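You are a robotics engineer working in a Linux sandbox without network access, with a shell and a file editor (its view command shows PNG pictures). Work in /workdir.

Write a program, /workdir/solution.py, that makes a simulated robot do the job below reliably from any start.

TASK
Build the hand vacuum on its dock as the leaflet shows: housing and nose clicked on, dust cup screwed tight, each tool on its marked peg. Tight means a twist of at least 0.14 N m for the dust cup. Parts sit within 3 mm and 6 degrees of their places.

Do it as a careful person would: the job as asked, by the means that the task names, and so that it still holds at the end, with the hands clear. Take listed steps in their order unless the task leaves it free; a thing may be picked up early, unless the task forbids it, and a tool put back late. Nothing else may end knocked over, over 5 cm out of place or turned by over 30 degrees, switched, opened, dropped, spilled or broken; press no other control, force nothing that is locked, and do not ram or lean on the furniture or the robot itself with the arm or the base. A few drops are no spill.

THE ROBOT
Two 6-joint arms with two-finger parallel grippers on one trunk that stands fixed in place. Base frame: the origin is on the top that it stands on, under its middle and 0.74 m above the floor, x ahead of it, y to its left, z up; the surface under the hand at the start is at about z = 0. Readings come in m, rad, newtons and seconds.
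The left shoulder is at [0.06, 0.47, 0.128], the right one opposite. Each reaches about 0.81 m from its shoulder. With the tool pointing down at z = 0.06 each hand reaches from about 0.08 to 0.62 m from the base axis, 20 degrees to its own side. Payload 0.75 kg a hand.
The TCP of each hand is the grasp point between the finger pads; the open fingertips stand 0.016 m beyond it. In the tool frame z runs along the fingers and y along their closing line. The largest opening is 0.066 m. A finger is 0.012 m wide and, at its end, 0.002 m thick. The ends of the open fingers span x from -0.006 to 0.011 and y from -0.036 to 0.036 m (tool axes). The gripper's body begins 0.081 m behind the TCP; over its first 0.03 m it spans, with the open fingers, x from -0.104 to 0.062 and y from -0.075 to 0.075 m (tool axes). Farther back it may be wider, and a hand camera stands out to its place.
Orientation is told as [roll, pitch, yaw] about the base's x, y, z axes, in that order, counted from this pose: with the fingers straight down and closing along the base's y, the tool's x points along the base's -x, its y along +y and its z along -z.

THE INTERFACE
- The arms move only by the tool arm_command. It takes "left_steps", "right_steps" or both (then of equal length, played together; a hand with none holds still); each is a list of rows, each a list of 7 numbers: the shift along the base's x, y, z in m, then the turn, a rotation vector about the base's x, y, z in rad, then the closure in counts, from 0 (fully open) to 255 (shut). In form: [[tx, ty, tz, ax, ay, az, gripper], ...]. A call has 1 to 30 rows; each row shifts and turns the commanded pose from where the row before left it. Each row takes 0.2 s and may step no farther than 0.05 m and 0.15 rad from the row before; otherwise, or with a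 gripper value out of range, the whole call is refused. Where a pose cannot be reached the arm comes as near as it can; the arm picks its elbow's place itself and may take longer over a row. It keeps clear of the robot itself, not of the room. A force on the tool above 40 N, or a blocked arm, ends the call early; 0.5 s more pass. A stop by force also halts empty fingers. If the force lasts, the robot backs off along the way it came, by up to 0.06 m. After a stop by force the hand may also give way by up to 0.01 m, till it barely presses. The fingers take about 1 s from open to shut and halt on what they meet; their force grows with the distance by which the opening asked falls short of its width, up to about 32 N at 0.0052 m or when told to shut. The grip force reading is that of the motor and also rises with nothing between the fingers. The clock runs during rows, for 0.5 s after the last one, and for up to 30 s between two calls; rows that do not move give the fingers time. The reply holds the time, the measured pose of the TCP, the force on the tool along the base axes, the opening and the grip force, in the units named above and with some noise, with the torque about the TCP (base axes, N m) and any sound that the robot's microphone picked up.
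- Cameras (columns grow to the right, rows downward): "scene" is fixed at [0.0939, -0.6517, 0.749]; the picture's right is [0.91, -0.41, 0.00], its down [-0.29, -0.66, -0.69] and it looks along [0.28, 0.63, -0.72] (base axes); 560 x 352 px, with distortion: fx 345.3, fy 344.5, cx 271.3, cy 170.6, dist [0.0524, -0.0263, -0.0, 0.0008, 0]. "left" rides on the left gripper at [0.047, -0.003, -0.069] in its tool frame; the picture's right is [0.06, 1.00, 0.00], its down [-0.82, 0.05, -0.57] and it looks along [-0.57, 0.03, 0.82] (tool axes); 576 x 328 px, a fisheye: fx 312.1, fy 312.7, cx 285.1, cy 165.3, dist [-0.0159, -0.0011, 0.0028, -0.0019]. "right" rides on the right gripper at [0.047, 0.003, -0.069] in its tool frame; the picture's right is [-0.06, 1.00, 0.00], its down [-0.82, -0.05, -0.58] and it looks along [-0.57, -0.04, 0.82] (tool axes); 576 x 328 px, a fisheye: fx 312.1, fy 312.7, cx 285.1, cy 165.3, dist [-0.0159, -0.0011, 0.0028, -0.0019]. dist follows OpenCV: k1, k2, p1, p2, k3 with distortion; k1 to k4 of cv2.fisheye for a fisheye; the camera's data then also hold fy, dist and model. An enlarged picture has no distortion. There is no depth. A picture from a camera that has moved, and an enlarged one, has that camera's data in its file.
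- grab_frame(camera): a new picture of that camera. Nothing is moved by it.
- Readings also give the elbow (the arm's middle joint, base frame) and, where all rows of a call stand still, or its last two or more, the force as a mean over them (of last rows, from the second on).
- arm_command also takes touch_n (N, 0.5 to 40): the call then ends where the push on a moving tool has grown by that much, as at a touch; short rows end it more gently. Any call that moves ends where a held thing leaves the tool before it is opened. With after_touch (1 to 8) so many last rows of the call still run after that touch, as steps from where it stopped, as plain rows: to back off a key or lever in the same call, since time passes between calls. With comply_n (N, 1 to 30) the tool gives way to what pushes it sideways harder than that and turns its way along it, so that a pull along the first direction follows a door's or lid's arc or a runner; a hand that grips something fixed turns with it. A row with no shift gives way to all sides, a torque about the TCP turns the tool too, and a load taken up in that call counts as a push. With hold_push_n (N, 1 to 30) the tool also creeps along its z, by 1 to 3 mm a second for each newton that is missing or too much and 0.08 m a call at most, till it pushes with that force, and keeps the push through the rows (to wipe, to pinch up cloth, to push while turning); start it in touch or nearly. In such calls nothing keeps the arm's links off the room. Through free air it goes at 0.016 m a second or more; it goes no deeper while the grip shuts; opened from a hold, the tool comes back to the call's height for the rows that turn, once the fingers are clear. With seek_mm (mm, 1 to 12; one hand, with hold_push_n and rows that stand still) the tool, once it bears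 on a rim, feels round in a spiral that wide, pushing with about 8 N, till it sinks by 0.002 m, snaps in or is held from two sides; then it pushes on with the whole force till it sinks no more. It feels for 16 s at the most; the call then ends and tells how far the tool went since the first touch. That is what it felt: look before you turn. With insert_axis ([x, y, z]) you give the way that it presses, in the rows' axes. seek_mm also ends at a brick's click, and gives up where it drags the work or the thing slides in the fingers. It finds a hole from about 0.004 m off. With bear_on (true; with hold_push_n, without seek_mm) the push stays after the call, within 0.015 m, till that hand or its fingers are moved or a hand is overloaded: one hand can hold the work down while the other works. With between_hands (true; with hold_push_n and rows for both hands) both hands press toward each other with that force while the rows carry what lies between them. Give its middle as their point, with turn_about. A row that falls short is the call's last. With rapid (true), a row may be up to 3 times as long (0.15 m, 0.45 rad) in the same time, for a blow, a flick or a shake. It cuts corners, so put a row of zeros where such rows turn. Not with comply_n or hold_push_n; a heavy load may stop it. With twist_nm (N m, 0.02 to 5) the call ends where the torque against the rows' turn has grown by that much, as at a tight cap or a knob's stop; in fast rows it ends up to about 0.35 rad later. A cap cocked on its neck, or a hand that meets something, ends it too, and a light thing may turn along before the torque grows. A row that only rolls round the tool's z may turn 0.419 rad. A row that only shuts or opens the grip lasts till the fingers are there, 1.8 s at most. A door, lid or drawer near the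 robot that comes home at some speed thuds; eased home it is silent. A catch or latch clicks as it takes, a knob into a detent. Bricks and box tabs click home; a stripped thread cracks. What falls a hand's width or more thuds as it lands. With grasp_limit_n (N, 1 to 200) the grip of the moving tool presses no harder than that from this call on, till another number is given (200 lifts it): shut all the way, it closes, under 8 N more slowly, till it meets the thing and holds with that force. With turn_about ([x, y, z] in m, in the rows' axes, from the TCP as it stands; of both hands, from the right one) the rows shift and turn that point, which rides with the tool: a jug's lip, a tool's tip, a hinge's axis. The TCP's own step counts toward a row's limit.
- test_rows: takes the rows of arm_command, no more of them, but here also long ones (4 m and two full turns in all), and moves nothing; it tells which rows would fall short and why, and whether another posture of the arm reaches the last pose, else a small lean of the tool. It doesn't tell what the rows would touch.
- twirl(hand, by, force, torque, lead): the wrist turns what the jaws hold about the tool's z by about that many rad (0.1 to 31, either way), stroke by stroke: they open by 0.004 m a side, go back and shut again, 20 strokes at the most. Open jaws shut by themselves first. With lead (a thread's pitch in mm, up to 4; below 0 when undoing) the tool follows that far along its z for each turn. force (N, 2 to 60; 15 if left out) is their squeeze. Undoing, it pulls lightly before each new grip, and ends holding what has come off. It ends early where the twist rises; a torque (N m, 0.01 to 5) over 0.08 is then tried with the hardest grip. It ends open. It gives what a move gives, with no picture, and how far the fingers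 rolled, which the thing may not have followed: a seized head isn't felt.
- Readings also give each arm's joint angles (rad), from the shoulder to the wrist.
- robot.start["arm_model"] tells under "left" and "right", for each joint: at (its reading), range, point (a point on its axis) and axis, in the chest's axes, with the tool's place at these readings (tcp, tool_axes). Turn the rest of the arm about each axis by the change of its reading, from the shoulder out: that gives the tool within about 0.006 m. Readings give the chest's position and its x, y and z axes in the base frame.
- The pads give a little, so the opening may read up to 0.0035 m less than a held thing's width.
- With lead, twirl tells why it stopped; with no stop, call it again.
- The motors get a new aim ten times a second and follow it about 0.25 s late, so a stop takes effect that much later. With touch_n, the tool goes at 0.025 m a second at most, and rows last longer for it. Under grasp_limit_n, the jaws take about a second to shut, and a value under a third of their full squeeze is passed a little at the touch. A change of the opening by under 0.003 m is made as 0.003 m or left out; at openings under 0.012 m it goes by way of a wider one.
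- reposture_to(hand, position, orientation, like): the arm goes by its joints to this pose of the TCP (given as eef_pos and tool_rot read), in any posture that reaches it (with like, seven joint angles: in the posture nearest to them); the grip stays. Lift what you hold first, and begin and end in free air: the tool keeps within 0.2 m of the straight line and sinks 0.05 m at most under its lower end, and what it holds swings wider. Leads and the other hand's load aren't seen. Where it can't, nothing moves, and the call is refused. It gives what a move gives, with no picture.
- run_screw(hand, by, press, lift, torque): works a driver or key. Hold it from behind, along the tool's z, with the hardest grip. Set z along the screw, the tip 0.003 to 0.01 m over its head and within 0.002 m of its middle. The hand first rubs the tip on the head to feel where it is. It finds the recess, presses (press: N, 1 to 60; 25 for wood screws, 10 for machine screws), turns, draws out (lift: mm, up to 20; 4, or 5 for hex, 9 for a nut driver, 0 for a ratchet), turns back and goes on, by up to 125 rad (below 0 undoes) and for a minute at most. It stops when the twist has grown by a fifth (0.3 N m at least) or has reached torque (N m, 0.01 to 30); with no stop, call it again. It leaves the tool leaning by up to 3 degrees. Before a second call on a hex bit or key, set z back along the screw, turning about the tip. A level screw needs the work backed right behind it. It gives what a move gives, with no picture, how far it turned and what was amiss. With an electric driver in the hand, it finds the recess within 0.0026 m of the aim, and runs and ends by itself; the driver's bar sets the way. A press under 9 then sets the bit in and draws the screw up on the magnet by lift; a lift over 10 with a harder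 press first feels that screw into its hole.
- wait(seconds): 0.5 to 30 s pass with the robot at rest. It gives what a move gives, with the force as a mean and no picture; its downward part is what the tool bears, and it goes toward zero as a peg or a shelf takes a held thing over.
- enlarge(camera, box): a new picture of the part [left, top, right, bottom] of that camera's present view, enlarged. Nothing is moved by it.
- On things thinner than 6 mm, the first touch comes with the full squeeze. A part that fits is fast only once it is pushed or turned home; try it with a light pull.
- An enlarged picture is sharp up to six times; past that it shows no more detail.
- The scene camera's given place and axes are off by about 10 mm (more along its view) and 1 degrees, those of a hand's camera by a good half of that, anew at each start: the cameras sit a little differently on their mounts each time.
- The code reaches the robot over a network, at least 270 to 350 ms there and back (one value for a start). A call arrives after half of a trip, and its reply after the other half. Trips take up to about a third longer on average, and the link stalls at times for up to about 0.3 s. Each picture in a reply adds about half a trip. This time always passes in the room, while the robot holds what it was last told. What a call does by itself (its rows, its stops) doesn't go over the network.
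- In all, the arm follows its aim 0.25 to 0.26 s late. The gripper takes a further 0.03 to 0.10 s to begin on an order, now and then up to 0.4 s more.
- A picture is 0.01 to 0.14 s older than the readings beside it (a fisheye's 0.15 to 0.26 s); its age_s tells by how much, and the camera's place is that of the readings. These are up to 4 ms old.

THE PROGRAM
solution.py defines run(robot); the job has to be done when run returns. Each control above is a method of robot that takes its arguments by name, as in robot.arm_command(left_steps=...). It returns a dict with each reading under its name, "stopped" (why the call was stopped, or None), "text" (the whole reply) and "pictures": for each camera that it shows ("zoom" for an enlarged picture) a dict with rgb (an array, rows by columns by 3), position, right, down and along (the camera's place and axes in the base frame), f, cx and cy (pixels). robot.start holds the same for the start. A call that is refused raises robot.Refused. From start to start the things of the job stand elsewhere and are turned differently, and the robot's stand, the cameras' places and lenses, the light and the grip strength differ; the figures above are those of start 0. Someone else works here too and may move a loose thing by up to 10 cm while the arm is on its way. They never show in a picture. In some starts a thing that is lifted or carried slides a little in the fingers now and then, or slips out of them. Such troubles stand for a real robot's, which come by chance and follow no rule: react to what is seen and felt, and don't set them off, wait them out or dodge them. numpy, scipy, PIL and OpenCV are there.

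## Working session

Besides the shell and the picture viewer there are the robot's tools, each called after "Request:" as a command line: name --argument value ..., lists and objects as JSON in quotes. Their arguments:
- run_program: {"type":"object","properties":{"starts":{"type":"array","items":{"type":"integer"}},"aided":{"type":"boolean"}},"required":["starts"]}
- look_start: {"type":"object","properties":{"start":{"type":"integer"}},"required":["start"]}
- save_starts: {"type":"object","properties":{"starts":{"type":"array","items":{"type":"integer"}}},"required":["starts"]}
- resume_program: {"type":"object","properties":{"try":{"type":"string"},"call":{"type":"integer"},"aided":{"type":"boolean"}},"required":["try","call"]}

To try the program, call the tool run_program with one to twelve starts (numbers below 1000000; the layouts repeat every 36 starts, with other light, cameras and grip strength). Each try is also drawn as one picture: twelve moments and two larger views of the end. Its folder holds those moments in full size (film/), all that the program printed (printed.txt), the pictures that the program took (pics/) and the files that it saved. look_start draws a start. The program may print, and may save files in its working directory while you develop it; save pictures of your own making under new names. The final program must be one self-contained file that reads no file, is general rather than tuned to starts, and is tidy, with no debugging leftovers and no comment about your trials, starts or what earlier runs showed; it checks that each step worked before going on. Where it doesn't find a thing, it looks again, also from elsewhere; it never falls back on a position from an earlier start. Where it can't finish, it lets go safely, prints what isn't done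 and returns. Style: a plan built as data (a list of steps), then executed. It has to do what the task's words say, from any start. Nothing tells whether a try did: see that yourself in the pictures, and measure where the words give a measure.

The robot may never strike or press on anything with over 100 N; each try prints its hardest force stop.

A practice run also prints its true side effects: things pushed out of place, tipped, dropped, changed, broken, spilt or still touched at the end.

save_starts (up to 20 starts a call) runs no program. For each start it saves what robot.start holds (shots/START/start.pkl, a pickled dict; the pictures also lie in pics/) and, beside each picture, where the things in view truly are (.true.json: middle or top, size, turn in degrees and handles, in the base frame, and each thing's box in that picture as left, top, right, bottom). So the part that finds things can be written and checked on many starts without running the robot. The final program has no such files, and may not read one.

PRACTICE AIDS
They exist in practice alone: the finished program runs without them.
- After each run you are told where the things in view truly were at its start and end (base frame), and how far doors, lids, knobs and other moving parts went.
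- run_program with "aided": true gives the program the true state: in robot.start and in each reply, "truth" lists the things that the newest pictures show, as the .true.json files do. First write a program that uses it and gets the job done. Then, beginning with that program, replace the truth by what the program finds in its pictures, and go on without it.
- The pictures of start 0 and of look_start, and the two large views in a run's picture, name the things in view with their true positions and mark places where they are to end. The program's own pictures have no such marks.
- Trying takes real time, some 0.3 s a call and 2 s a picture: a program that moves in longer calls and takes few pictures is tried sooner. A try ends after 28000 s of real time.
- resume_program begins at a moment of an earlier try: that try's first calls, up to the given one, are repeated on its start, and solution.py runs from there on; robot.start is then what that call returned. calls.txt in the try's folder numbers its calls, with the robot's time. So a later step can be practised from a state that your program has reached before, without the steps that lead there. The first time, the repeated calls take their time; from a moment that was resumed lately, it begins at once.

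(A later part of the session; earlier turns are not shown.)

```bash
cd /workdir; cat src/k_job*
```

```text
# ---------------------------------------------------------------- the job

@dataclass(eq=False)
class Step:
    """A method of the job, and what it works on. Lengths are in millimetres."""
    action: str
    part: str = ''
    base: str = ''
    place: tuple = (0, 0, 0)  # of the part's foot, in the frame of the base
    depth: float = 0  # how far over its place the part first meets the assembly
    rest: float = 0  # how far over its place it may come to rest before it is clicked or screwed home
    drop: float = 0  # how far over its place the fingers must let it go

    def __str__(self):
        return ACTIONS[self.action].format(**vars(self))


ACTIONS = {'survey': 'find the dock and the parts', 'put': 'put the {part} on the {base}',
           'click': 'click the {part} home', 'screw': 'screw the {part} tight', 'review': 'look over the work'}
PLAN = [
    Step('survey'),
    Step('put', 'battery handle', 'dock', SOCKET_AT / MM, depth=18),
    Step('put', 'fan motor', 'battery handle', (0, 0, 58), depth=12),
    Step('put', 'motor housing', 'battery handle', (0, 0, 58), depth=38, rest=2),
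    Step('click', 'motor housing'),
    Step('put', 'foam filter', 'motor housing', (0, 0, 48), depth=34, drop=12),
    Step('put', 'pleated filter', 'motor housing', (0, 0, 70), depth=12),
    Step('put', 'mesh shroud', 'motor housing', (0, 0, 59.5), depth=47),
    Step('put', 'dust cup', 'motor housing', (0, 0, 48), depth=63, rest=11),
    Step('screw', 'dust cup'),
    Step('put', 'nose cone', 'dust cup', (0, 0, 75), depth=12, rest=2),
    Step('click', 'nose cone'),
    Step('put', 'slot nozzle', 'dock', PEGS_AT[0] / MM, depth=18),
    Step('put', 'dusting brush', 'dock', PEGS_AT[1] / MM, depth=18),
    Step('put', 'wide nozzle', 'dock', PEGS_AT[2] / MM, depth=18),
    Step('review'),
]
PUTTING = {step.part: step for step in PLAN if step.action == 'put'}
TOWER = list(PUTTING)[:8]  # the parts of the vacuum itself, from the bottom up
MOST_SETBACKS = 16
HEADROOM, HOVER = 22 * MM, 11 * MM  # heights over the assembly at which a part arrives and is lined up


class Job:
    """Carries out the plan. A step that fails raises Trouble, and is begun again after a look round."""

    def __init__(self, robot):
        self.cell = Cell(robot)
        self.eyes = Eyes(self.cell)
        self.hands = Hands(self.cell, self.eyes)
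        self.things, self.done = self.cell.things, set()

    @property
    def left(self):
        return [step for step in PLAN if step not in self.done]

    @property
    def built(self):
        return [name for name, step in PUTTING.items() if step in self.done]

    @property
    def loose(self):
        return [name for name in PUTTING if name not in self.built]

    def is_fast(self, name):
        return any(step.part == name and step.action != 'put' for step in self.done)

    def carry_out(self):
        shaken = False
        while self.left and self.cell.setbacks < MOST_SETBACKS:
            try:
                if shaken:
                    self.recover()
                step, shaken = self.left[0], False
                log('=====', step); dev.checkpoint(self, step)  #DEV
                getattr(self, step.action)(step)
                self.done.add(step)
                print('Done:', step)
            except Trouble as trouble:
                print('Setback:', trouble)
                log('##### TROUBLE', trouble); dev.trouble()  #DEV
                self.cell.setbacks, shaken = self.cell.setbacks + 1, True
            if self.cell.heard.rfind('pop') > self.cell.heard.rfind('snap'):
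                print('A click has come undone.')
                self.done, self.cell.heard = {step for step in self.done if step.action != 'click'}, ''

    def recover(self):
        for arm in self.cell.arms:
            self.hands.free(arm)
        if self.done:
            self.check_assembly()

    def clear_hands(self):
        for move, arm in itertools.product((self.hands.free, self.cell.park), self.cell.arms):
            with suppress(Trouble):
                move(arm)

    # ------------------------------------------------------------ the assembly as it is seen

    def seat(self, step):
        base = level(self.things['dock'].pose) if step.base == 'dock' else self.seat(PUTTING[step.base])
        return base @ pose(np.array(step.place) * MM)

    def measure(self, step, own, side):
        """How far two pictures show the part from its seat. The assembly is taken to be where it is seen."""
        part, dock, seat = self.things[step.part], self.things['dock'], self.seat(step)
        names = TOWER[:TOWER.index(step.part)] if step.base != 'dock' else []
        members = [(PARTS[name], invert(seat) @ self.seat(PUTTING[name])) for name in names]
        base = Thing(step.base, Group(members or [(DOCK, invert(seat) @ dock.pose)]), seat)
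        self.eyes.compare(own, side, part, base, self.eyes.others(step.part, *names or ['dock']))
        entry = 0.5 * step.depth * MM * UP
        move = np.r_[gap(base.pose, seat, entry)[:3], 0, 0, 0 if names else wrap(yaw(base.pose) - yaw(seat))]
        for name in {'dock', *self.built} & set(self.things) - {step.part}:
            self.things[name].pose = nudged(self.things[name].pose, move, seat[:3, 3])
        error = gap(part.pose, self.seat(step))[:3]
        log('   error', (error * 1e3).round(1), 'lean', round(lean(part.pose) / DEG, 1), 'yaw', round(wrap(yaw(part.pose) - yaw(self.seat(step)), np.pi) / DEG, 1))  #DEV
        return error

    def watch(self, arm, step, point, half):
        """Brings the other hand's camera to look at the joint from the side."""
        along, things = unit(arm.pose[:3, 1] * (1, 1, 0)), [self.things[step.part], self.things[step.base]]
        return self.eyes.sight(arm.other, point, half, NEAR, FLAT, things=things,
                               liking=lambda rays: 2 * abs(rays[:, 2] + 0.45) + 0.5 * abs(abs(rays @ along) - 0.7))

    def sits(self, step, own, side, unsure=2):
        """Whether two pictures show the part in its place, where it may be so many mm higher or lower than thought."""
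        part, rest = self.things[step.part], 0 if self.is_fast(step.part) else step.rest
        locate(own, part, spread(1.5, unsure, 1.5, 1.5), self.eyes.others())
        error, seat = self.measure(step, own, side), self.seat(step)
        twist = 0 if part.shape.round else abs(wrap(yaw(part.pose) - yaw(seat), np.pi))
        if norm(error[:2]) > 4 * MM or not -4 < error[2] / MM < rest + 4 or max(lean(part.pose), twist) > 4.5 * DEG:
            return False
        part.pose = shifted(seat, UP * np.clip(error[2], 0, rest * MM))
        return True

    def stands(self, step):
        """Whether a part is in its place, after two looks if need be. Raises Unseen if it is not even near."""
        seen = None
        for distances, height in ((NEAR[1:], 0), (NEAR[2:], step.depth / 3)):
            part = Thing(step.part, PARTS[step.part], shifted(self.seat(step), UP * height * MM))
            self.things[step.part] = part
            views = self.eyes.two_sights(carry(part.pose, part.shape.middle / 2), 0.075, distances, FLAT[1:], things=[part])
            with suppress(Unseen):
                if self.sits(step, *views, unsure=2 + 0.7 * height):
                    return True
                seen = part
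        del self.things[step.part]
        if not seen:
            raise Unseen(f'the {step.part} is not on the {step.base}')
        self.things[step.part] = seen
        return False

    def check_assembly(self):
        """Finds the dock again, and looks from the top down which parts are in their places."""
        self.eyes.find_dock(self.built)
        covered = False
        for name, step in reversed(PUTTING.items()):
            part, seat = self.things.get(name), self.seat(step)
            if part and norm((part.centre - seat[:3, 3])[:2]) > 25 * MM:
                continue
            if covered and name in TOWER:
                self.things.setdefault(name, Thing(name, PARTS[name], seat))
                self.done.add(step)
                continue
            self.done.discard(step)
            with suppress(Unseen):
                if self.stands(step) or self.is_fast(name):
                    self.done.add(step)
                covered = name in TOWER
            if step not in self.done: log('##### NOT IN PLACE', name, covered)  #DEV

    # ------------------------------------------------------------ the actions

    def survey(self, step):
        sure = self.eyes.survey()
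        for name in PARTS:
            if name not in sure:
                with suppress(Trouble):
                    self.eyes.find(name, self.loose)

    def review(self, step):
        self.check_assembly()
        if self.left != [step]:
            raise Trouble('the work has come apart')

    def put(self, step):
        seat = shifted(self.seat(step), UP * step.drop * MM)
        rise = (step.depth - step.drop) * MM + HEADROOM
        for _ in range(4):
            part = self.eyes.find(step.part, self.loose)
            move = plan_move(self.cell, part, seat, rise)
            log('plan', round(move.cost, 2), move.arm.name, 'tilt', round(np.arccos(-move.grip.pose[2, 2]) / DEG), 'direct' if move.place is None else move.place[:3, 3])  #DEV
            self.done, self.cell.heard = {other for other in self.done if other.part != step.part}, ''
            self.hands.take(move.arm, part, move.grip)
            if move.place is None:
                return self.put_on(move.arm, step, self.hands.carry_over(move.arm, spun(seat, part.shape), rise))
            self.hands.set_down(move.arm, [move.place])
        raise Trouble(f'no grip on the {step.part} suits its place')

    def put_on(self, arm, step, place):
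        """Lines the held part up by sight, lowers it into its place and lets it go."""
        part = arm.load
        point, half = self.seat(step)[:3, 3] + UP * (0.7 * step.depth + 8) * MM, (45 + 0.6 * step.depth) * MM
        tool, entry = place @ arm.grasp, (step.depth - step.drop) * MM
        claimed = inverse(arm.side, np.array([tool, backed(tool, RUN_UP), shifted(tool, UP * entry)]))
        arm.claimed = claimed[reachable(claimed)]
        arm.slide(shifted(tool, (entry + HOVER) * UP), 0.05)
        side = self.watch(arm, step, point, half)
        for attempt in range(6):
            place = self.line_up(arm, step, place, entry, side, point, half)
            dither = about(2, 2.4 * attempt) @ (0.6 * MM * np.sqrt(attempt), 0, 0)
            short = self.hands.sink(arm, shifted(place, dither), entry, 0 if step.drop else 3 * MM)
            log('  short', round(short * 1e3, 1), self.cell.heard)  #DEV
            if short < (step.rest + 6) * MM:
                break
            entry = min(short, entry)
            arm.slide(shifted(place, (entry + HOVER) * UP) @ arm.grasp, 0.04)
            side = arm.other.picture(point, half)
        else:
            raise Trouble(f'the {step.part} does not go into its place')
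        self.hands.let_go(arm)
        part.pose = shifted(part.pose, -UP * (short + step.drop * MM - np.clip(short, 0, step.rest * MM)))
        self.inspect(arm, step, 2 + step.rest / 4)

    def line_up(self, arm, step, place, entry, side, point, half):
        """Brings the held part over its seat, a stride above its entry. Returns the place as now seen."""
        for attempt in range(3):
            error = self.measure(step, self.eyes.look_in_hand(arm), side)
            arm.grasp = invert(arm.load.pose) @ arm.pose
            seats = spun(shifted(self.seat(step), UP * step.drop * MM), arm.load.shape)
            place = min(seats, key=lambda T: abs(wrap(yaw(T) - yaw(place))))
            twist = abs(wrap(yaw(arm.load.pose) - yaw(place))) * (not arm.load.shape.round)
            low = gap(arm.load.pose, place)[2] < entry + HOVER / 2
            if attempt == 2 or norm(error[:2]) < 4 * MM and max(lean(arm.load.pose), twist) < 3.5 * DEG and not low:
                break
            arm.ease(shifted(place, (entry + HOVER) * UP) @ arm.grasp, invert(arm.grasp)[:3, 3], hold=2)
            side = arm.other.picture(point, half)
        if self.cell.clearance(arm, arm.line(place @ arm.grasp)[-1:], cargo=NOTHING, alone=True) < 0:
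            raise Trouble(f'the {step.part} has slid too far in the fingers')
        return place

    def inspect(self, arm, step, unsure):
        """Looks with both hands at a part that the one has just let go."""
        part = self.things[step.part]
        point = carry(part.pose, part.shape.middle / 2)
        if not self.sits(step, arm.picture(part.centre, 0.07), arm.other.picture(point, 0.075), unsure):
            raise Trouble(f'the {step.part} does not sit in its place')

    def click(self, step):
        """Presses with the fingertips on the assembly's topmost ledge, ever harder, till it snaps."""
        if 'snap' in self.cell.heard:
            return
        top = copy(self.things[[name for name in self.built if name in LEDGES][-1]])
        kinds = pressing_grips(top.name)
        arm, grip = easiest_grip(self.cell, self.cell.arms, top, kinds, 0.3 * kinds.tilts)
        self.hands.reach_for(arm, top, grip)
        self.hands.shut(arm, top)
        goal = arm.pose
        for push in (8, 13, 18, 22, 26, 30, 33):
            arm.slide(shifted(goal, UP * (arm.pose[2, 3] - goal[2, 3])), hold=2, push=push)
            log('    press', push, 'off', (gap(arm.pose, goal) * np.repeat([1e3, 1 / DEG], 3)).round(1), arm.wrench.round(2), self.cell.heard)  #DEV
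            if 'snap' in self.cell.heard or arm.pose[2, 3] < goal[2, 3] - 10 * MM:
                break
        arm.relax()
        self.hands.let_go(arm)
        if 'snap' not in self.cell.heard:
            raise Trouble(f'the {step.part} does not click')
        self.things[step.part].pose = self.seat(PUTTING[step.part])

    def screw(self, step):
        """Turns the part clockwise, stroke by stroke, while the other hand holds its base."""
        putting = PUTTING[step.part]
        part, base = copy(self.things[step.part]), copy(self.things[putting.base])
        arm, kinds = self.cell.nearer_arm(part.centre), grips(base.name)
        flat = np.where((kinds.tilts > 55 * DEG) & (kinds.tilts < 95 * DEG), 1 - np.sin(kinds.tilts), np.inf)
        holder, hold = easiest_grip(self.cell, [arm.other], base, kinds, flat)
        self.hands.reach_for(holder, base, hold)
        self.hands.shut(holder, base)
        grip, angle = plan_stroke(self.cell, arm, part)
        self.hands.reach_for(arm, part, grip)
        tight = self.hands.tighten(arm, part, angle)
        self.hands.let_go(arm)
        self.hands.let_go(holder)
        if not tight:
            raise Trouble(f'the {step.part} does not get tight')
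        self.things[step.part].pose = self.seat(putting)
        self.inspect(arm, putting, 2)
        if gap(self.things[step.part].pose, self.seat(putting))[2] > 3 * MM:
            raise Trouble(f'the {step.part} has jammed short of its place')
        self.things[step.part].pose = self.seat(putting)


def run(robot):
    job = Job(robot)
    dev.resume(job, globals())  #DEV
    try:
        job.carry_out()
    finally:
        dev.ending()  #DEV
        job.clear_hands()
        for step in job.left:
            print('Not done:', step)
```

```bash
cd /workdir; cat src/c_vision.py src/d_arm.py
```

```text
# ---------------------------------------------------------------- pictures

WELL_MET, MET = 0.36, 0.24  # share of a thing's edges that a picture shows: beyond doubt, and enough


class View:
    """An enlarged picture of a hand camera, with the pose that it was taken from."""

    def __init__(self, picture, arm):
        self.rgb, self.focal = picture['rgb'], picture['f']
        self.centre = np.array([picture['cx'], picture['cy']])
        self.size = np.array(self.rgb.shape[1::-1])
        self.arm, self.readings, self.pose = arm, arm.readings, arm.pose @ arm.mount
        self.blockers = [hand.outline() for hand in arm.cell.arms]
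        self.fields = {}

    def recalibrate(self):
        """Takes over what has been learnt about the arm since the picture was taken."""
        tool = forward(self.arm.side, self.readings + self.arm.offsets)
        self.pose, self.blockers[self.arm.cell.arms.index(self.arm)].pose = tool @ self.arm.mount, tool

    @property
    def eye(self):
        return self.pose[:3, 3]

    @property
    def lens(self):
        return np.c_[np.diag([self.focal] * 3)[:, :2], np.r_[self.centre, 1]] @ self.pose[:3, :3].T

    def project(self, points):
        v = local(self.pose, points)
        return self.centre + self.focal * v[..., :2] / np.maximum(v[..., 2:], MM)

    def on_level(self, pixels, z):
        rays = np.c_[(pixels - self.centre) / self.focal, np.ones(len(pixels))] @ self.pose[:3, :3].T
        return self.eye + rays * (z - self.eye[2]) / np.minimum(rays[:, 2:], -1e-3)

    def shows(self, points, others=()):
        pixels = self.project(points)
        seen = ((pixels > 3) & (pixels < self.size - 4)).all(1)
        seen[seen] = ~hidden(points[seen], self.eye, (*self.blockers, *others))
        return seen

    @cached_property
    def raw(self):
        """Edge directions as doubled-angle vectors, as long as the edges are strong."""
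        image = cv2.GaussianBlur(np.log(self.rgb.astype(np.float32) + 25), (0, 0), 1.0)
        gx, gy = (cv2.Sobel(image, -1, *order, scale=1 / 8) for order in ((1, 0), (0, 1)))
        total = np.ones((1, 3), np.float32)
        return cv2.GaussianBlur(np.dstack([cv2.transform(gx * gx - gy * gy, total),
                                           cv2.transform(2 * gx * gy, total)]), (0, 0), 0.7)

    @cached_property
    def grain(self):
        return float(2.5 * np.sqrt(np.median(norm(self.raw[::4, ::4]))) + 0.004)

    def field(self, blur):
        """The edge directions, all of about one length, and blurred."""
        raw = self.raw
        field = raw / (np.hypot(raw[..., 0], raw[..., 1]) + self.grain ** 2)[..., None]
        return cv2.GaussianBlur(field, (0, 0), blur) * (1 + blur / 3) if blur else field

    def lines(self, blur, masked=False):
        """The field, packed. If masked, without the hands and with their mask for a third layer."""
        if (blur, masked) not in self.fields:
            field = self.field(blur)
            if masked:
                field = np.dstack([field, np.ones_like(self.unhidden)]) * self.unhidden[..., None]
            self.fields[blur, masked] = packed(field)
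        return self.fields[blur, masked]

    def open_ground(self, things):
        """A mask of the pixels that show neither a hand nor one of the things."""
        columns, rows = self.size // 6
        pixels = (grid(range(rows), range(columns))[:, ::-1] + 0.5) * self.size / (columns, rows)
        seen = self.shows(self.on_level(np.clip(pixels, 4, self.size - 5), -6 * MM), things)
        mask = cv2.erode(seen.reshape(rows, columns).astype(np.float32), np.ones((3, 3)))
        return cv2.resize(mask, tuple(self.size))

    @cached_property
    def unhidden(self):
        return self.open_ground(())

    @cached_property
    def tones(self):
        """What each pixel says for (1) or against (-1) each paint, at half size and packed."""
        image = cv2.GaussianBlur(np.log(self.rgb.astype(np.float32) + 8), (0, 0), 1.0)[::2, ::2]
        board = grid(np.arange(0.2, 0.48, 0.015), np.arange(-0.36, 0.37, 0.015), [BOARD_TOP])
        board, mask = self.project(board[self.shows(board)]) / 2, self.unhidden[::2, ::2]
        grey = sample(image, board) if len(board) > 25 else image[mask > 0.5] - 0.18
        red, green, blue = np.moveaxis(image - np.median(grey, 0), -1, 0)
        edges = self.field(0)[::2, ::2]
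        rough = cv2.GaussianBlur(norm(edges), (0, 0), 2) - norm(cv2.GaussianBlur(edges, (0, 0), 2))
        rough *= np.clip(self.eye[2] / self.focal / (0.35 * MM), 1, 2.3)
        traits = (red + green + blue) / 3, red - green, green - blue, rough
        tones = np.array([np.min([np.clip(np.minimum(trait - low, high - trait) / soft, -1, 1)
                                  for trait, (low, high), soft in zip(traits, ranges, SOFTNESS)], 0)
                          for ranges in PAINTS.values()]) * mask
        tones[0] = np.minimum(tones[0], 0.15)
        return packed(tones)

    def trace(self, thing, others=(), spacing=5):
        """The thing's visible edges: points, pixels, normals in the picture, and weights."""
        pixel = norm(thing.centre - self.eye) / self.focal
        points, tangents = thing.shape.edges(local(thing.pose, self.eye), spacing * pixel)
        points, tangents = carry(thing.pose, points), tangents @ thing.pose[:3, :3].T
        seen = self.shows(points, [other for other in others if other.name != thing.name])
        points, tangents = points[seen], tangents[seen]
        pixels = self.project(points)
        runs = (self.project(points + 0.1 * pixel * tangents) - pixels) * 10
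        return points, pixels, unit(runs[:, ::-1] * (-1, 1)), np.minimum(norm(runs), 1)

    def match(self, pixels, normals, reach):
        """Offset and strength of the best edge across each pixel."""
        offsets = np.arange(-reach - 1, reach + 1.01, 0.5)
        raw = sample(self.raw, pixels[:, None] + offsets[:, None] * normals[:, None])
        across = np.sqrt(np.maximum((raw * doubled(normals)[:, None]).sum(2), 0))
        across = cv2.GaussianBlur(across, (5, 1), 1.0)
        aligned = np.minimum(across / (np.sqrt(norm(raw)) + 1e-9), 1) ** 6
        before, here, after = across[:, :-2], across[:, 1:-1], across[:, 2:]
        strength = ((here > before) & (here >= after)) * aligned[:, 1:-1] / (
            1 + (self.grain / (here + 1e-9)) ** 2)
        best = np.arange(len(pixels)), np.argmax(
            strength * np.exp(-0.5 * (offsets[1:-1] / (0.6 * reach)) ** 2), 1)
        bend = np.minimum(before[best] - 2 * here[best] + after[best], -1e-9)
        fine = np.clip(0.25 * (before[best] - after[best]) / bend, -0.25, 0.25)
        return offsets[1:-1][best[1]] + fine, strength[best]

    def gradient(self, points, normals):
        """How far each point's pixel goes along its normal for a shift of the point."""
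        v = local(self.pose, points)
        return (self.focal / v[:, 2:] * np.c_[normals, -(normals * v[:, :2]).sum(1) / v[:, 2]]
                @ self.pose[:3, :3].T)


def hidden(points, eye, things):
    behind, rays = np.zeros(len(points), bool), unit(points - eye)
    for thing in things:
        offset = thing.centre - eye
        test = ~behind & (norm(offset - rays * (rays @ offset)[:, None]) < thing.shape.radius)
        if test.any():
            behind[test] = thing.shape.hides(local(thing.pose, points[test]), local(thing.pose, eye))
    return behind


def packed(image):
    return np.clip(60 * image + 128.5, 0, 255).astype(np.uint8)


def unpacked(image, x=None, y=None):
    """The values of a packed image, or those at some pixels. They are 0 outside it."""
    if x is not None:
        image = cv2.remap(image, x, y, cv2.INTER_LINEAR, borderValue=(128, 128, 128))
    return (image - np.float32(128)) / 60


def sample(image, pixels):
    flat = pixels.reshape(-1, pixels.shape[-2], 2).astype(np.float32)
    return cv2.remap(image, flat, None, cv2.INTER_LINEAR).reshape(*pixels.shape[:-1], -1)


def doubled(normals):
    x, y = normals[..., 0], normals[..., 1]
    return np.stack([x * x - y * y, 2 * x * y], -1).astype(np.float32)


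def spread(across, up, tilt, spin):
    """How unsure a pose is, in millimetres and degrees."""
    return np.array([across * MM, across * MM, up * MM, tilt * DEG, tilt * DEG, spin * DEG]) + 1e-7


def agreement(view, thing, steps, others):
    """How well the picture's edges meet the thing's after each of these small steps."""
    points, _, normals, weights = view.trace(thing, others, spacing=10)
    if len(points) < 8:
        return np.zeros(len(steps))
    centre, lens = thing.centre, view.lens
    width = view.focal / norm(centre - view.eye) * steps[:, :2].std(0).max()
    blur = next((b for b in (8, 4, 2, 1) if b <= width / 3), 0)
    maps = np.dstack([lens @ turn(steps[:, 3:]), (centre - view.eye + steps[:, :3]) @ lens.T])
    arms = np.c_[points - centre, np.ones(len(points))].T.astype(np.float32)
    x, y, z = (maps[:, k].astype(np.float32) @ arms for k in range(3))
    found, wanted = unpacked(view.lines(blur), x / z, y / z), doubled(normals)
    agree = np.maximum(found[..., 0] * wanted[:, 0] + found[..., 1] * wanted[:, 1], 0)
    return (agree * np.sqrt(agree)) @ weights.astype(np.float32)


def search(views, thing, unsure, others=()):
    """Moves the thing to where its edges meet the pictures' best, by sampling ever closer."""
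    root = np.diag(unsure)
    for turn_number in range(4):
        steps = RANDOM.standard_normal((1200, 6)) @ root.T
        steps[0] = 0
        scores = sum(agreement(view, thing, steps, others) for view in views)
        if not scores.any():
            return
        best = steps[np.argsort(-scores)[:25]]
        thing.pose = nudged(thing.pose, best[:3 if turn_number else 1].mean(0), thing.centre)
        root = np.linalg.cholesky(0.5 * np.cov(best.T) + 0.12 * root @ root.T)


def fit(views, things, unsure, others=(), reaches=(6, 4, 3, 2, 1.5), priors=None):
    """Moves the things, and all views but the first, till the edges meet.

    Returns how well each thing's edges are met (0 to 1) in each view.
    """
    sigma = np.concatenate(list(unsure) + [spread(0, 0, 0, 0)]
                           + [spread(1.5, 1.5, 0.3, 0.3)] * (len(views) - 1))
    priors = [*(priors or [thing.pose for thing in things]), *(view.pose for view in views)]
    scores = np.zeros((len(things), len(views)))
    for reach in reaches:
        pivots = [thing.centre for thing in things] + [view.eye for view in views]
        blocks = {}
        for (k, thing), (i, view) in itertools.product(enumerate(things), enumerate(views)):
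            points, pixels, normals, weights = view.trace(thing, [*things, *others])
            if len(points) >= 8:
                slope, rows = view.gradient(points, normals), np.zeros((len(points), len(sigma)))
                for index, way in ((k, 1), (len(things) + i, -1)):
                    rows[:, 6 * index:6 * index + 6] = way * np.c_[
                        slope, np.cross(points - pivots[index], slope)]
                blocks[k, i] = (rows, *view.match(pixels, normals, reach), weights)
        if not blocks:
            break
        rows, offsets, strengths, weights = map(np.concatenate, zip(*blocks.values()))
        pull = np.concatenate([gap(prior, item.pose, local(item.pose, pivot)) for prior, item, pivot
                               in zip(priors, [*things, *views], pivots)])
        step = np.zeros(len(sigma))
        for _ in range(3):
            trust = 0.5 * weights * strengths / (1 + ((offsets - rows @ step) / (0.4 * reach)) ** 2)
            step = np.linalg.solve(rows.T @ (trust[:, None] * rows) + np.diag(sigma ** -2),
                                   rows.T @ (trust * offsets) + pull / sigma ** 2)
        for item, own, pivot in zip([*things, *views], step.reshape(-1, 6), pivots):
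            item.pose = nudged(item.pose, own, pivot)
        for key, (rows, offsets, strengths, weights) in blocks.items():
            met = strengths * np.exp(-0.5 * ((offsets - rows @ step) / 0.9) ** 2)
            scores[key] = met @ weights / (weights.sum() + 5)
    return scores


def locate(view, thing, unsure, others=(), scales=(1, 1, 2, 2, 3.5, 3.5)):
    """Finds a thing near where it is thought to be; returns how well its edges are met.

    As long as they are met badly, it searches again, wider by the given scales.
    """
    prior, best = thing.pose, 0
    for attempt, scale in enumerate(scales):
        trial = thing.at(prior)
        search([view], trial, scale * unsure, others)
        score = fit([view], [trial], [scale * unsure], others, priors=[prior])[0, 0]
        if score > best + 0.015 * scale:
            thing.pose, best = trial.pose, score
        if attempt and best > WELL_MET:
            break
    return best


# ---------------------------------------------------------------- an arm

STIFFNESS = np.array([100.0, 228, 187, 102, 131, 33])  # N m per rad
FRICTION = np.array([4.3, 10, 8, 1.2, 1.3, 5]) * 1e-3  # rad that a joint trails its aim
STICKING = np.array([6, 8, 8, 0, 0, 12]) * 1e-3  # rad below which a step is lost, or jumps
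SAG = np.array([0, 0.04, 0.025, 0.058, 0.035, 0])  # rad that the arm's weight takes per m of lever
LEVERS = np.array([0.55, 0.55, 0.45, 0.25, 0.25, 0.12])  # m that the hand sweeps per rad
TOOL_DOWN = np.diag([-1.0, 1, -1])
FRAME = np.array([576, 328])


class Arm:
    def __init__(self, cell, name):
        self.cell, self.name, self.side = cell, name, 1 if name == 'left' else -1
        picture = cell.robot.start['pictures'][name]
        self.lens = {key: picture[key] for key in ('f', 'cx', 'cy')}
        axes = turn(turn_of(np.c_[picture['right'], picture['down'], picture['along']]))
        self.offsets = np.zeros(6)
        self.mount = self.given_mount = invert(self.pose) @ pose(picture['position'], axes)
        self.aim, self.aim_known = self.readings, False
        self.way, self.trim = np.zeros(6), np.zeros(6)
        self.closure, self.grip, self.load, self.grasp = 0, None, None, None
        self.claimed = np.zeros((0, 6))  # postures that the other arm must leave room for

    @property
    def readings(self):
        return np.delete(self.cell.state[self.name + '_joint angles'], 2)

    @property
    def joints(self):
        return self.readings + self.offsets

    @property
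    def pose(self):
        return forward(self.side, self.joints)

    @property
    def opening(self):
        return self.cell.state[self.name + '_grip_width']

    @property
    def wrench(self):
        state = self.cell.state
        return np.r_[state.get(self.name + '_mean force', state[self.name + '_contact_force']),
                     state[self.name + '_moment']]

    @property
    def other(self):
        return next(arm for arm in self.cell.arms if arm is not self)

    @property
    def grips(self):
        return self.closure == 255

    @property
    def cargo(self):
        """Corners of what the hand holds, in the tool frame."""
        return carry(invert(self.grasp), self.load.shape.corners) if self.load else NOTHING

    def outline(self):
        shape = Group([(fingers(self.opening), pose()), (PALM, pose())])
        return Thing(self.name, shape, self.pose)

    def balls(self, q, opening, cargo=NOTHING):
        """Centres and radii of balls that cover the fingers, the cargo and the arm."""
        tool, elbow, wrist, _ = links(self.side, q)
        rest = np.vstack([cargo, PALM_BALLS[:, :3]])
        hand = np.concatenate([carry(tool, finger_points(opening)), carry(tool, rest)], -2)
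        part = np.linspace(0.2, 1, 5)[:, None]
        limbs = [a[..., None, :] + part * (b - a)[..., None, :]
                 for a, b in ((wrist, elbow), (elbow, shoulder(self.side)))]
        radii = np.r_[np.zeros(hand.shape[-2] - len(PALM_BALLS)), PALM_BALLS[:, 3], [0.042] * 10]
        return np.concatenate([hand] + limbs, -2), radii

    def aim_for(self, q, push=0):
        """What to ask of the motors, so that the arm comes to these angles and pushes down so hard."""
        give = -jacobian(self.side, q)[2] * (push / STIFFNESS - SAG)
        return q - self.offsets + give + self.way * FRICTION + self.trim

    def send(self, aims, hold=2, **options):
        """Leads the motors through these joint angles."""
        rows = []
        for aim in aims:
            step = gap(forward(self.side, aim), forward(self.side, self.aim))
            count = int(max(norm(step[:3]) / 0.049, norm(step[3:]) / 0.149)) + 1
            rows += [[*(step / count).tolist(), self.closure]] * count
            self.aim = aim
        rows += [[0, 0, 0, 0, 0, 0, self.closure]] * hold
        for first in range(0, len(rows), 30):
            steps = {self.name + '_steps': rows[first:first + 30]}
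            reply = self.cell.call('arm_command', **steps, **options)
            self.aim_known &= 'out of reach' not in reply['text']
            if reply['stopped']:
                for arm in self.cell.arms:
                    arm.way, arm.aim_known = np.zeros(6), False
                    arm.aim = arm.aim_for(arm.joints)
                raise Stopped(f"the {self.name} arm was stopped: {reply['stopped']}")

    def follow(self, route, speed=0.2, hold=2, push=0, **options):
        """Moves smoothly through joint angles, at up to this many metres a second."""
        route = np.vstack([self.joints, route])
        route = np.vstack([route[:1]] + [np.linspace(a, b, int(abs(b - a).max() / 0.05) + 2)[1:]
                                         for a, b in zip(route, route[1:])])
        tool = forward(self.side, route)
        turns = turn_of(tool[1:, :3, :3] @ tool[:-1, :3, :3].transpose(0, 2, 1))
        lengths = np.r_[0, np.cumsum(1e-9 + np.max([
            norm(np.diff(tool[:, :3, 3], axis=0)), 0.32 * norm(turns),
            0.25 * abs(np.diff(route, axis=0)).max(1)], 0))]
        count = int(lengths[-1] / (0.2 * speed) + 2)
        pace = np.minimum(np.minimum(np.arange(count) + 1, np.arange(count, 0, -1)), 2)
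        if lengths[-1] > 0.06:
            self.trim = np.zeros(6)
        aims, last, self.way = [], route[0], np.zeros(6)
        for mark in np.cumsum(pace) / pace.sum() * lengths[-1]:
            q = np.array([np.interp(mark, lengths, column) for column in route.T])
            moves = abs(q - last) > 0.7e-3
            self.way, last = np.where(moves, np.sign(q - last), self.way), np.where(moves, q, last)
            aims.append(self.aim_for(q, push))
        self.send(aims, hold, **options)
        if len(aims) > 5: log('      follow', self.name, len(aims), ((self.joints - route[-1]) * 1e3).round(0))  #DEV

    def line(self, goal):
        """Joint angles along the straight way to a pose."""
        start = self.pose
        step = gap(goal, start)
        count = int(max(norm(step[:3]) / 0.01, norm(step[3:]) / 0.06)) + 1
        return inverse(self.side, np.array([nudged(start, step * k / count, start[:3, 3])
                                            for k in range(1, count + 1)]))

    def slide(self, goal, speed=0.08, hold=2, **options):
        route = self.line(goal)
        if not reachable(route).all():
            raise NoWay(f'the {self.name} arm does not reach')
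        self.follow(route, speed, hold, **options)

    def ease(self, goal, point=ORIGIN, hold=1):
        """Brings a point of the tool to a near goal. The wrist makes up for joints that would stick."""
        q, exact, weights = self.joints, inverse(self.side, goal), 1 / spread(0.3, 2, 0.7, 2)
        if not reachable(exact):
            raise NoWay(f'the {self.name} arm does not reach')
        free = abs(exact - q) >= STICKING
        for _ in range(3):
            slopes = jacobian(self.side, q, point) * weights[:, None]
            error = gap(goal, forward(self.side, q), point) * weights
            q[free] += np.linalg.lstsq(slopes[:, free], error, rcond=None)[0]
        self.follow([q], 0.04, hold)
        return q

    def settle(self, goal, point=ORIGIN, within=(0.5, 2.5, 1.2), rounds=3):
        """Eases to a goal in free air till the point is within (mm across, mm up, degrees) of it."""
        for attempt in range(rounds + 1):
            error = gap(goal, self.pose, point)
            log('     settle', (error * np.repeat([1e3, 1 / DEG], 3)).round(1))  #DEV
            if attempt == rounds or (abs(error) < spread(*within, 3)).all():
                break
            missed = self.ease(goal, point, hold=2) - self.joints
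            self.trim[3:5] += np.clip(missed[3:5], -4e-3, 4e-3)
        if norm(error[:2]) > 4 * MM or abs(error[2]) > 6 * MM:
            raise Trouble(f'something holds the {self.name} arm back')

    def relax(self):
        """Stops pushing."""
        self.follow([self.joints], hold=1)

    def reset_aim(self):
        """Tells the robot the whole commanded pose, which rows only shift. Needs free air."""
        aim = self.aim_for(self.joints)
        T = forward(self.side, aim)
        angles = Rotation.from_matrix(T[:3, :3] @ TOOL_DOWN).as_euler('xyz')
        try:
            self.cell.call('reposture_to', hand=self.name, position=T[:3, 3].tolist(),
                           orientation=angles.tolist(), like=np.insert(aim, 2, 0).tolist())
            self.aim, self.aim_known = aim, True
        except NoWay:
            self.aim, self.aim_known = aim, False

    def jaws(self, opening, force=200):
        self.closure = int(np.clip((WIDEST - opening) / WIDEST * 255, 0, 255))
        self.send([], hold=1, grasp_limit_n=force)

    def picture(self, point=None, half=None):
        """An enlarged picture that spans so far round a point, or the middle of the view."""
        middle, size = np.array([self.lens['cx'], FRAME[1] / 2]), FRAME[1] / 2
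        if half:
            v = local(self.pose @ self.mount, point)
            angle = np.arctan2(norm(v[:2]), v[2])
            size = np.clip(self.lens['f'] * np.arctan2(half, norm(v)), 30, 190)
            middle = (self.lens['cx'], self.lens['cy']) + self.lens['f'] * angle * unit(v[:2])
        halves = np.minimum(size, FRAME / 2)
        middle = np.clip(middle, halves, FRAME - halves)
        box = np.r_[middle - halves, middle + halves].tolist()
        return View(self.cell.call('enlarge', camera=self.name, box=box)['pictures']['zoom'], self)
```

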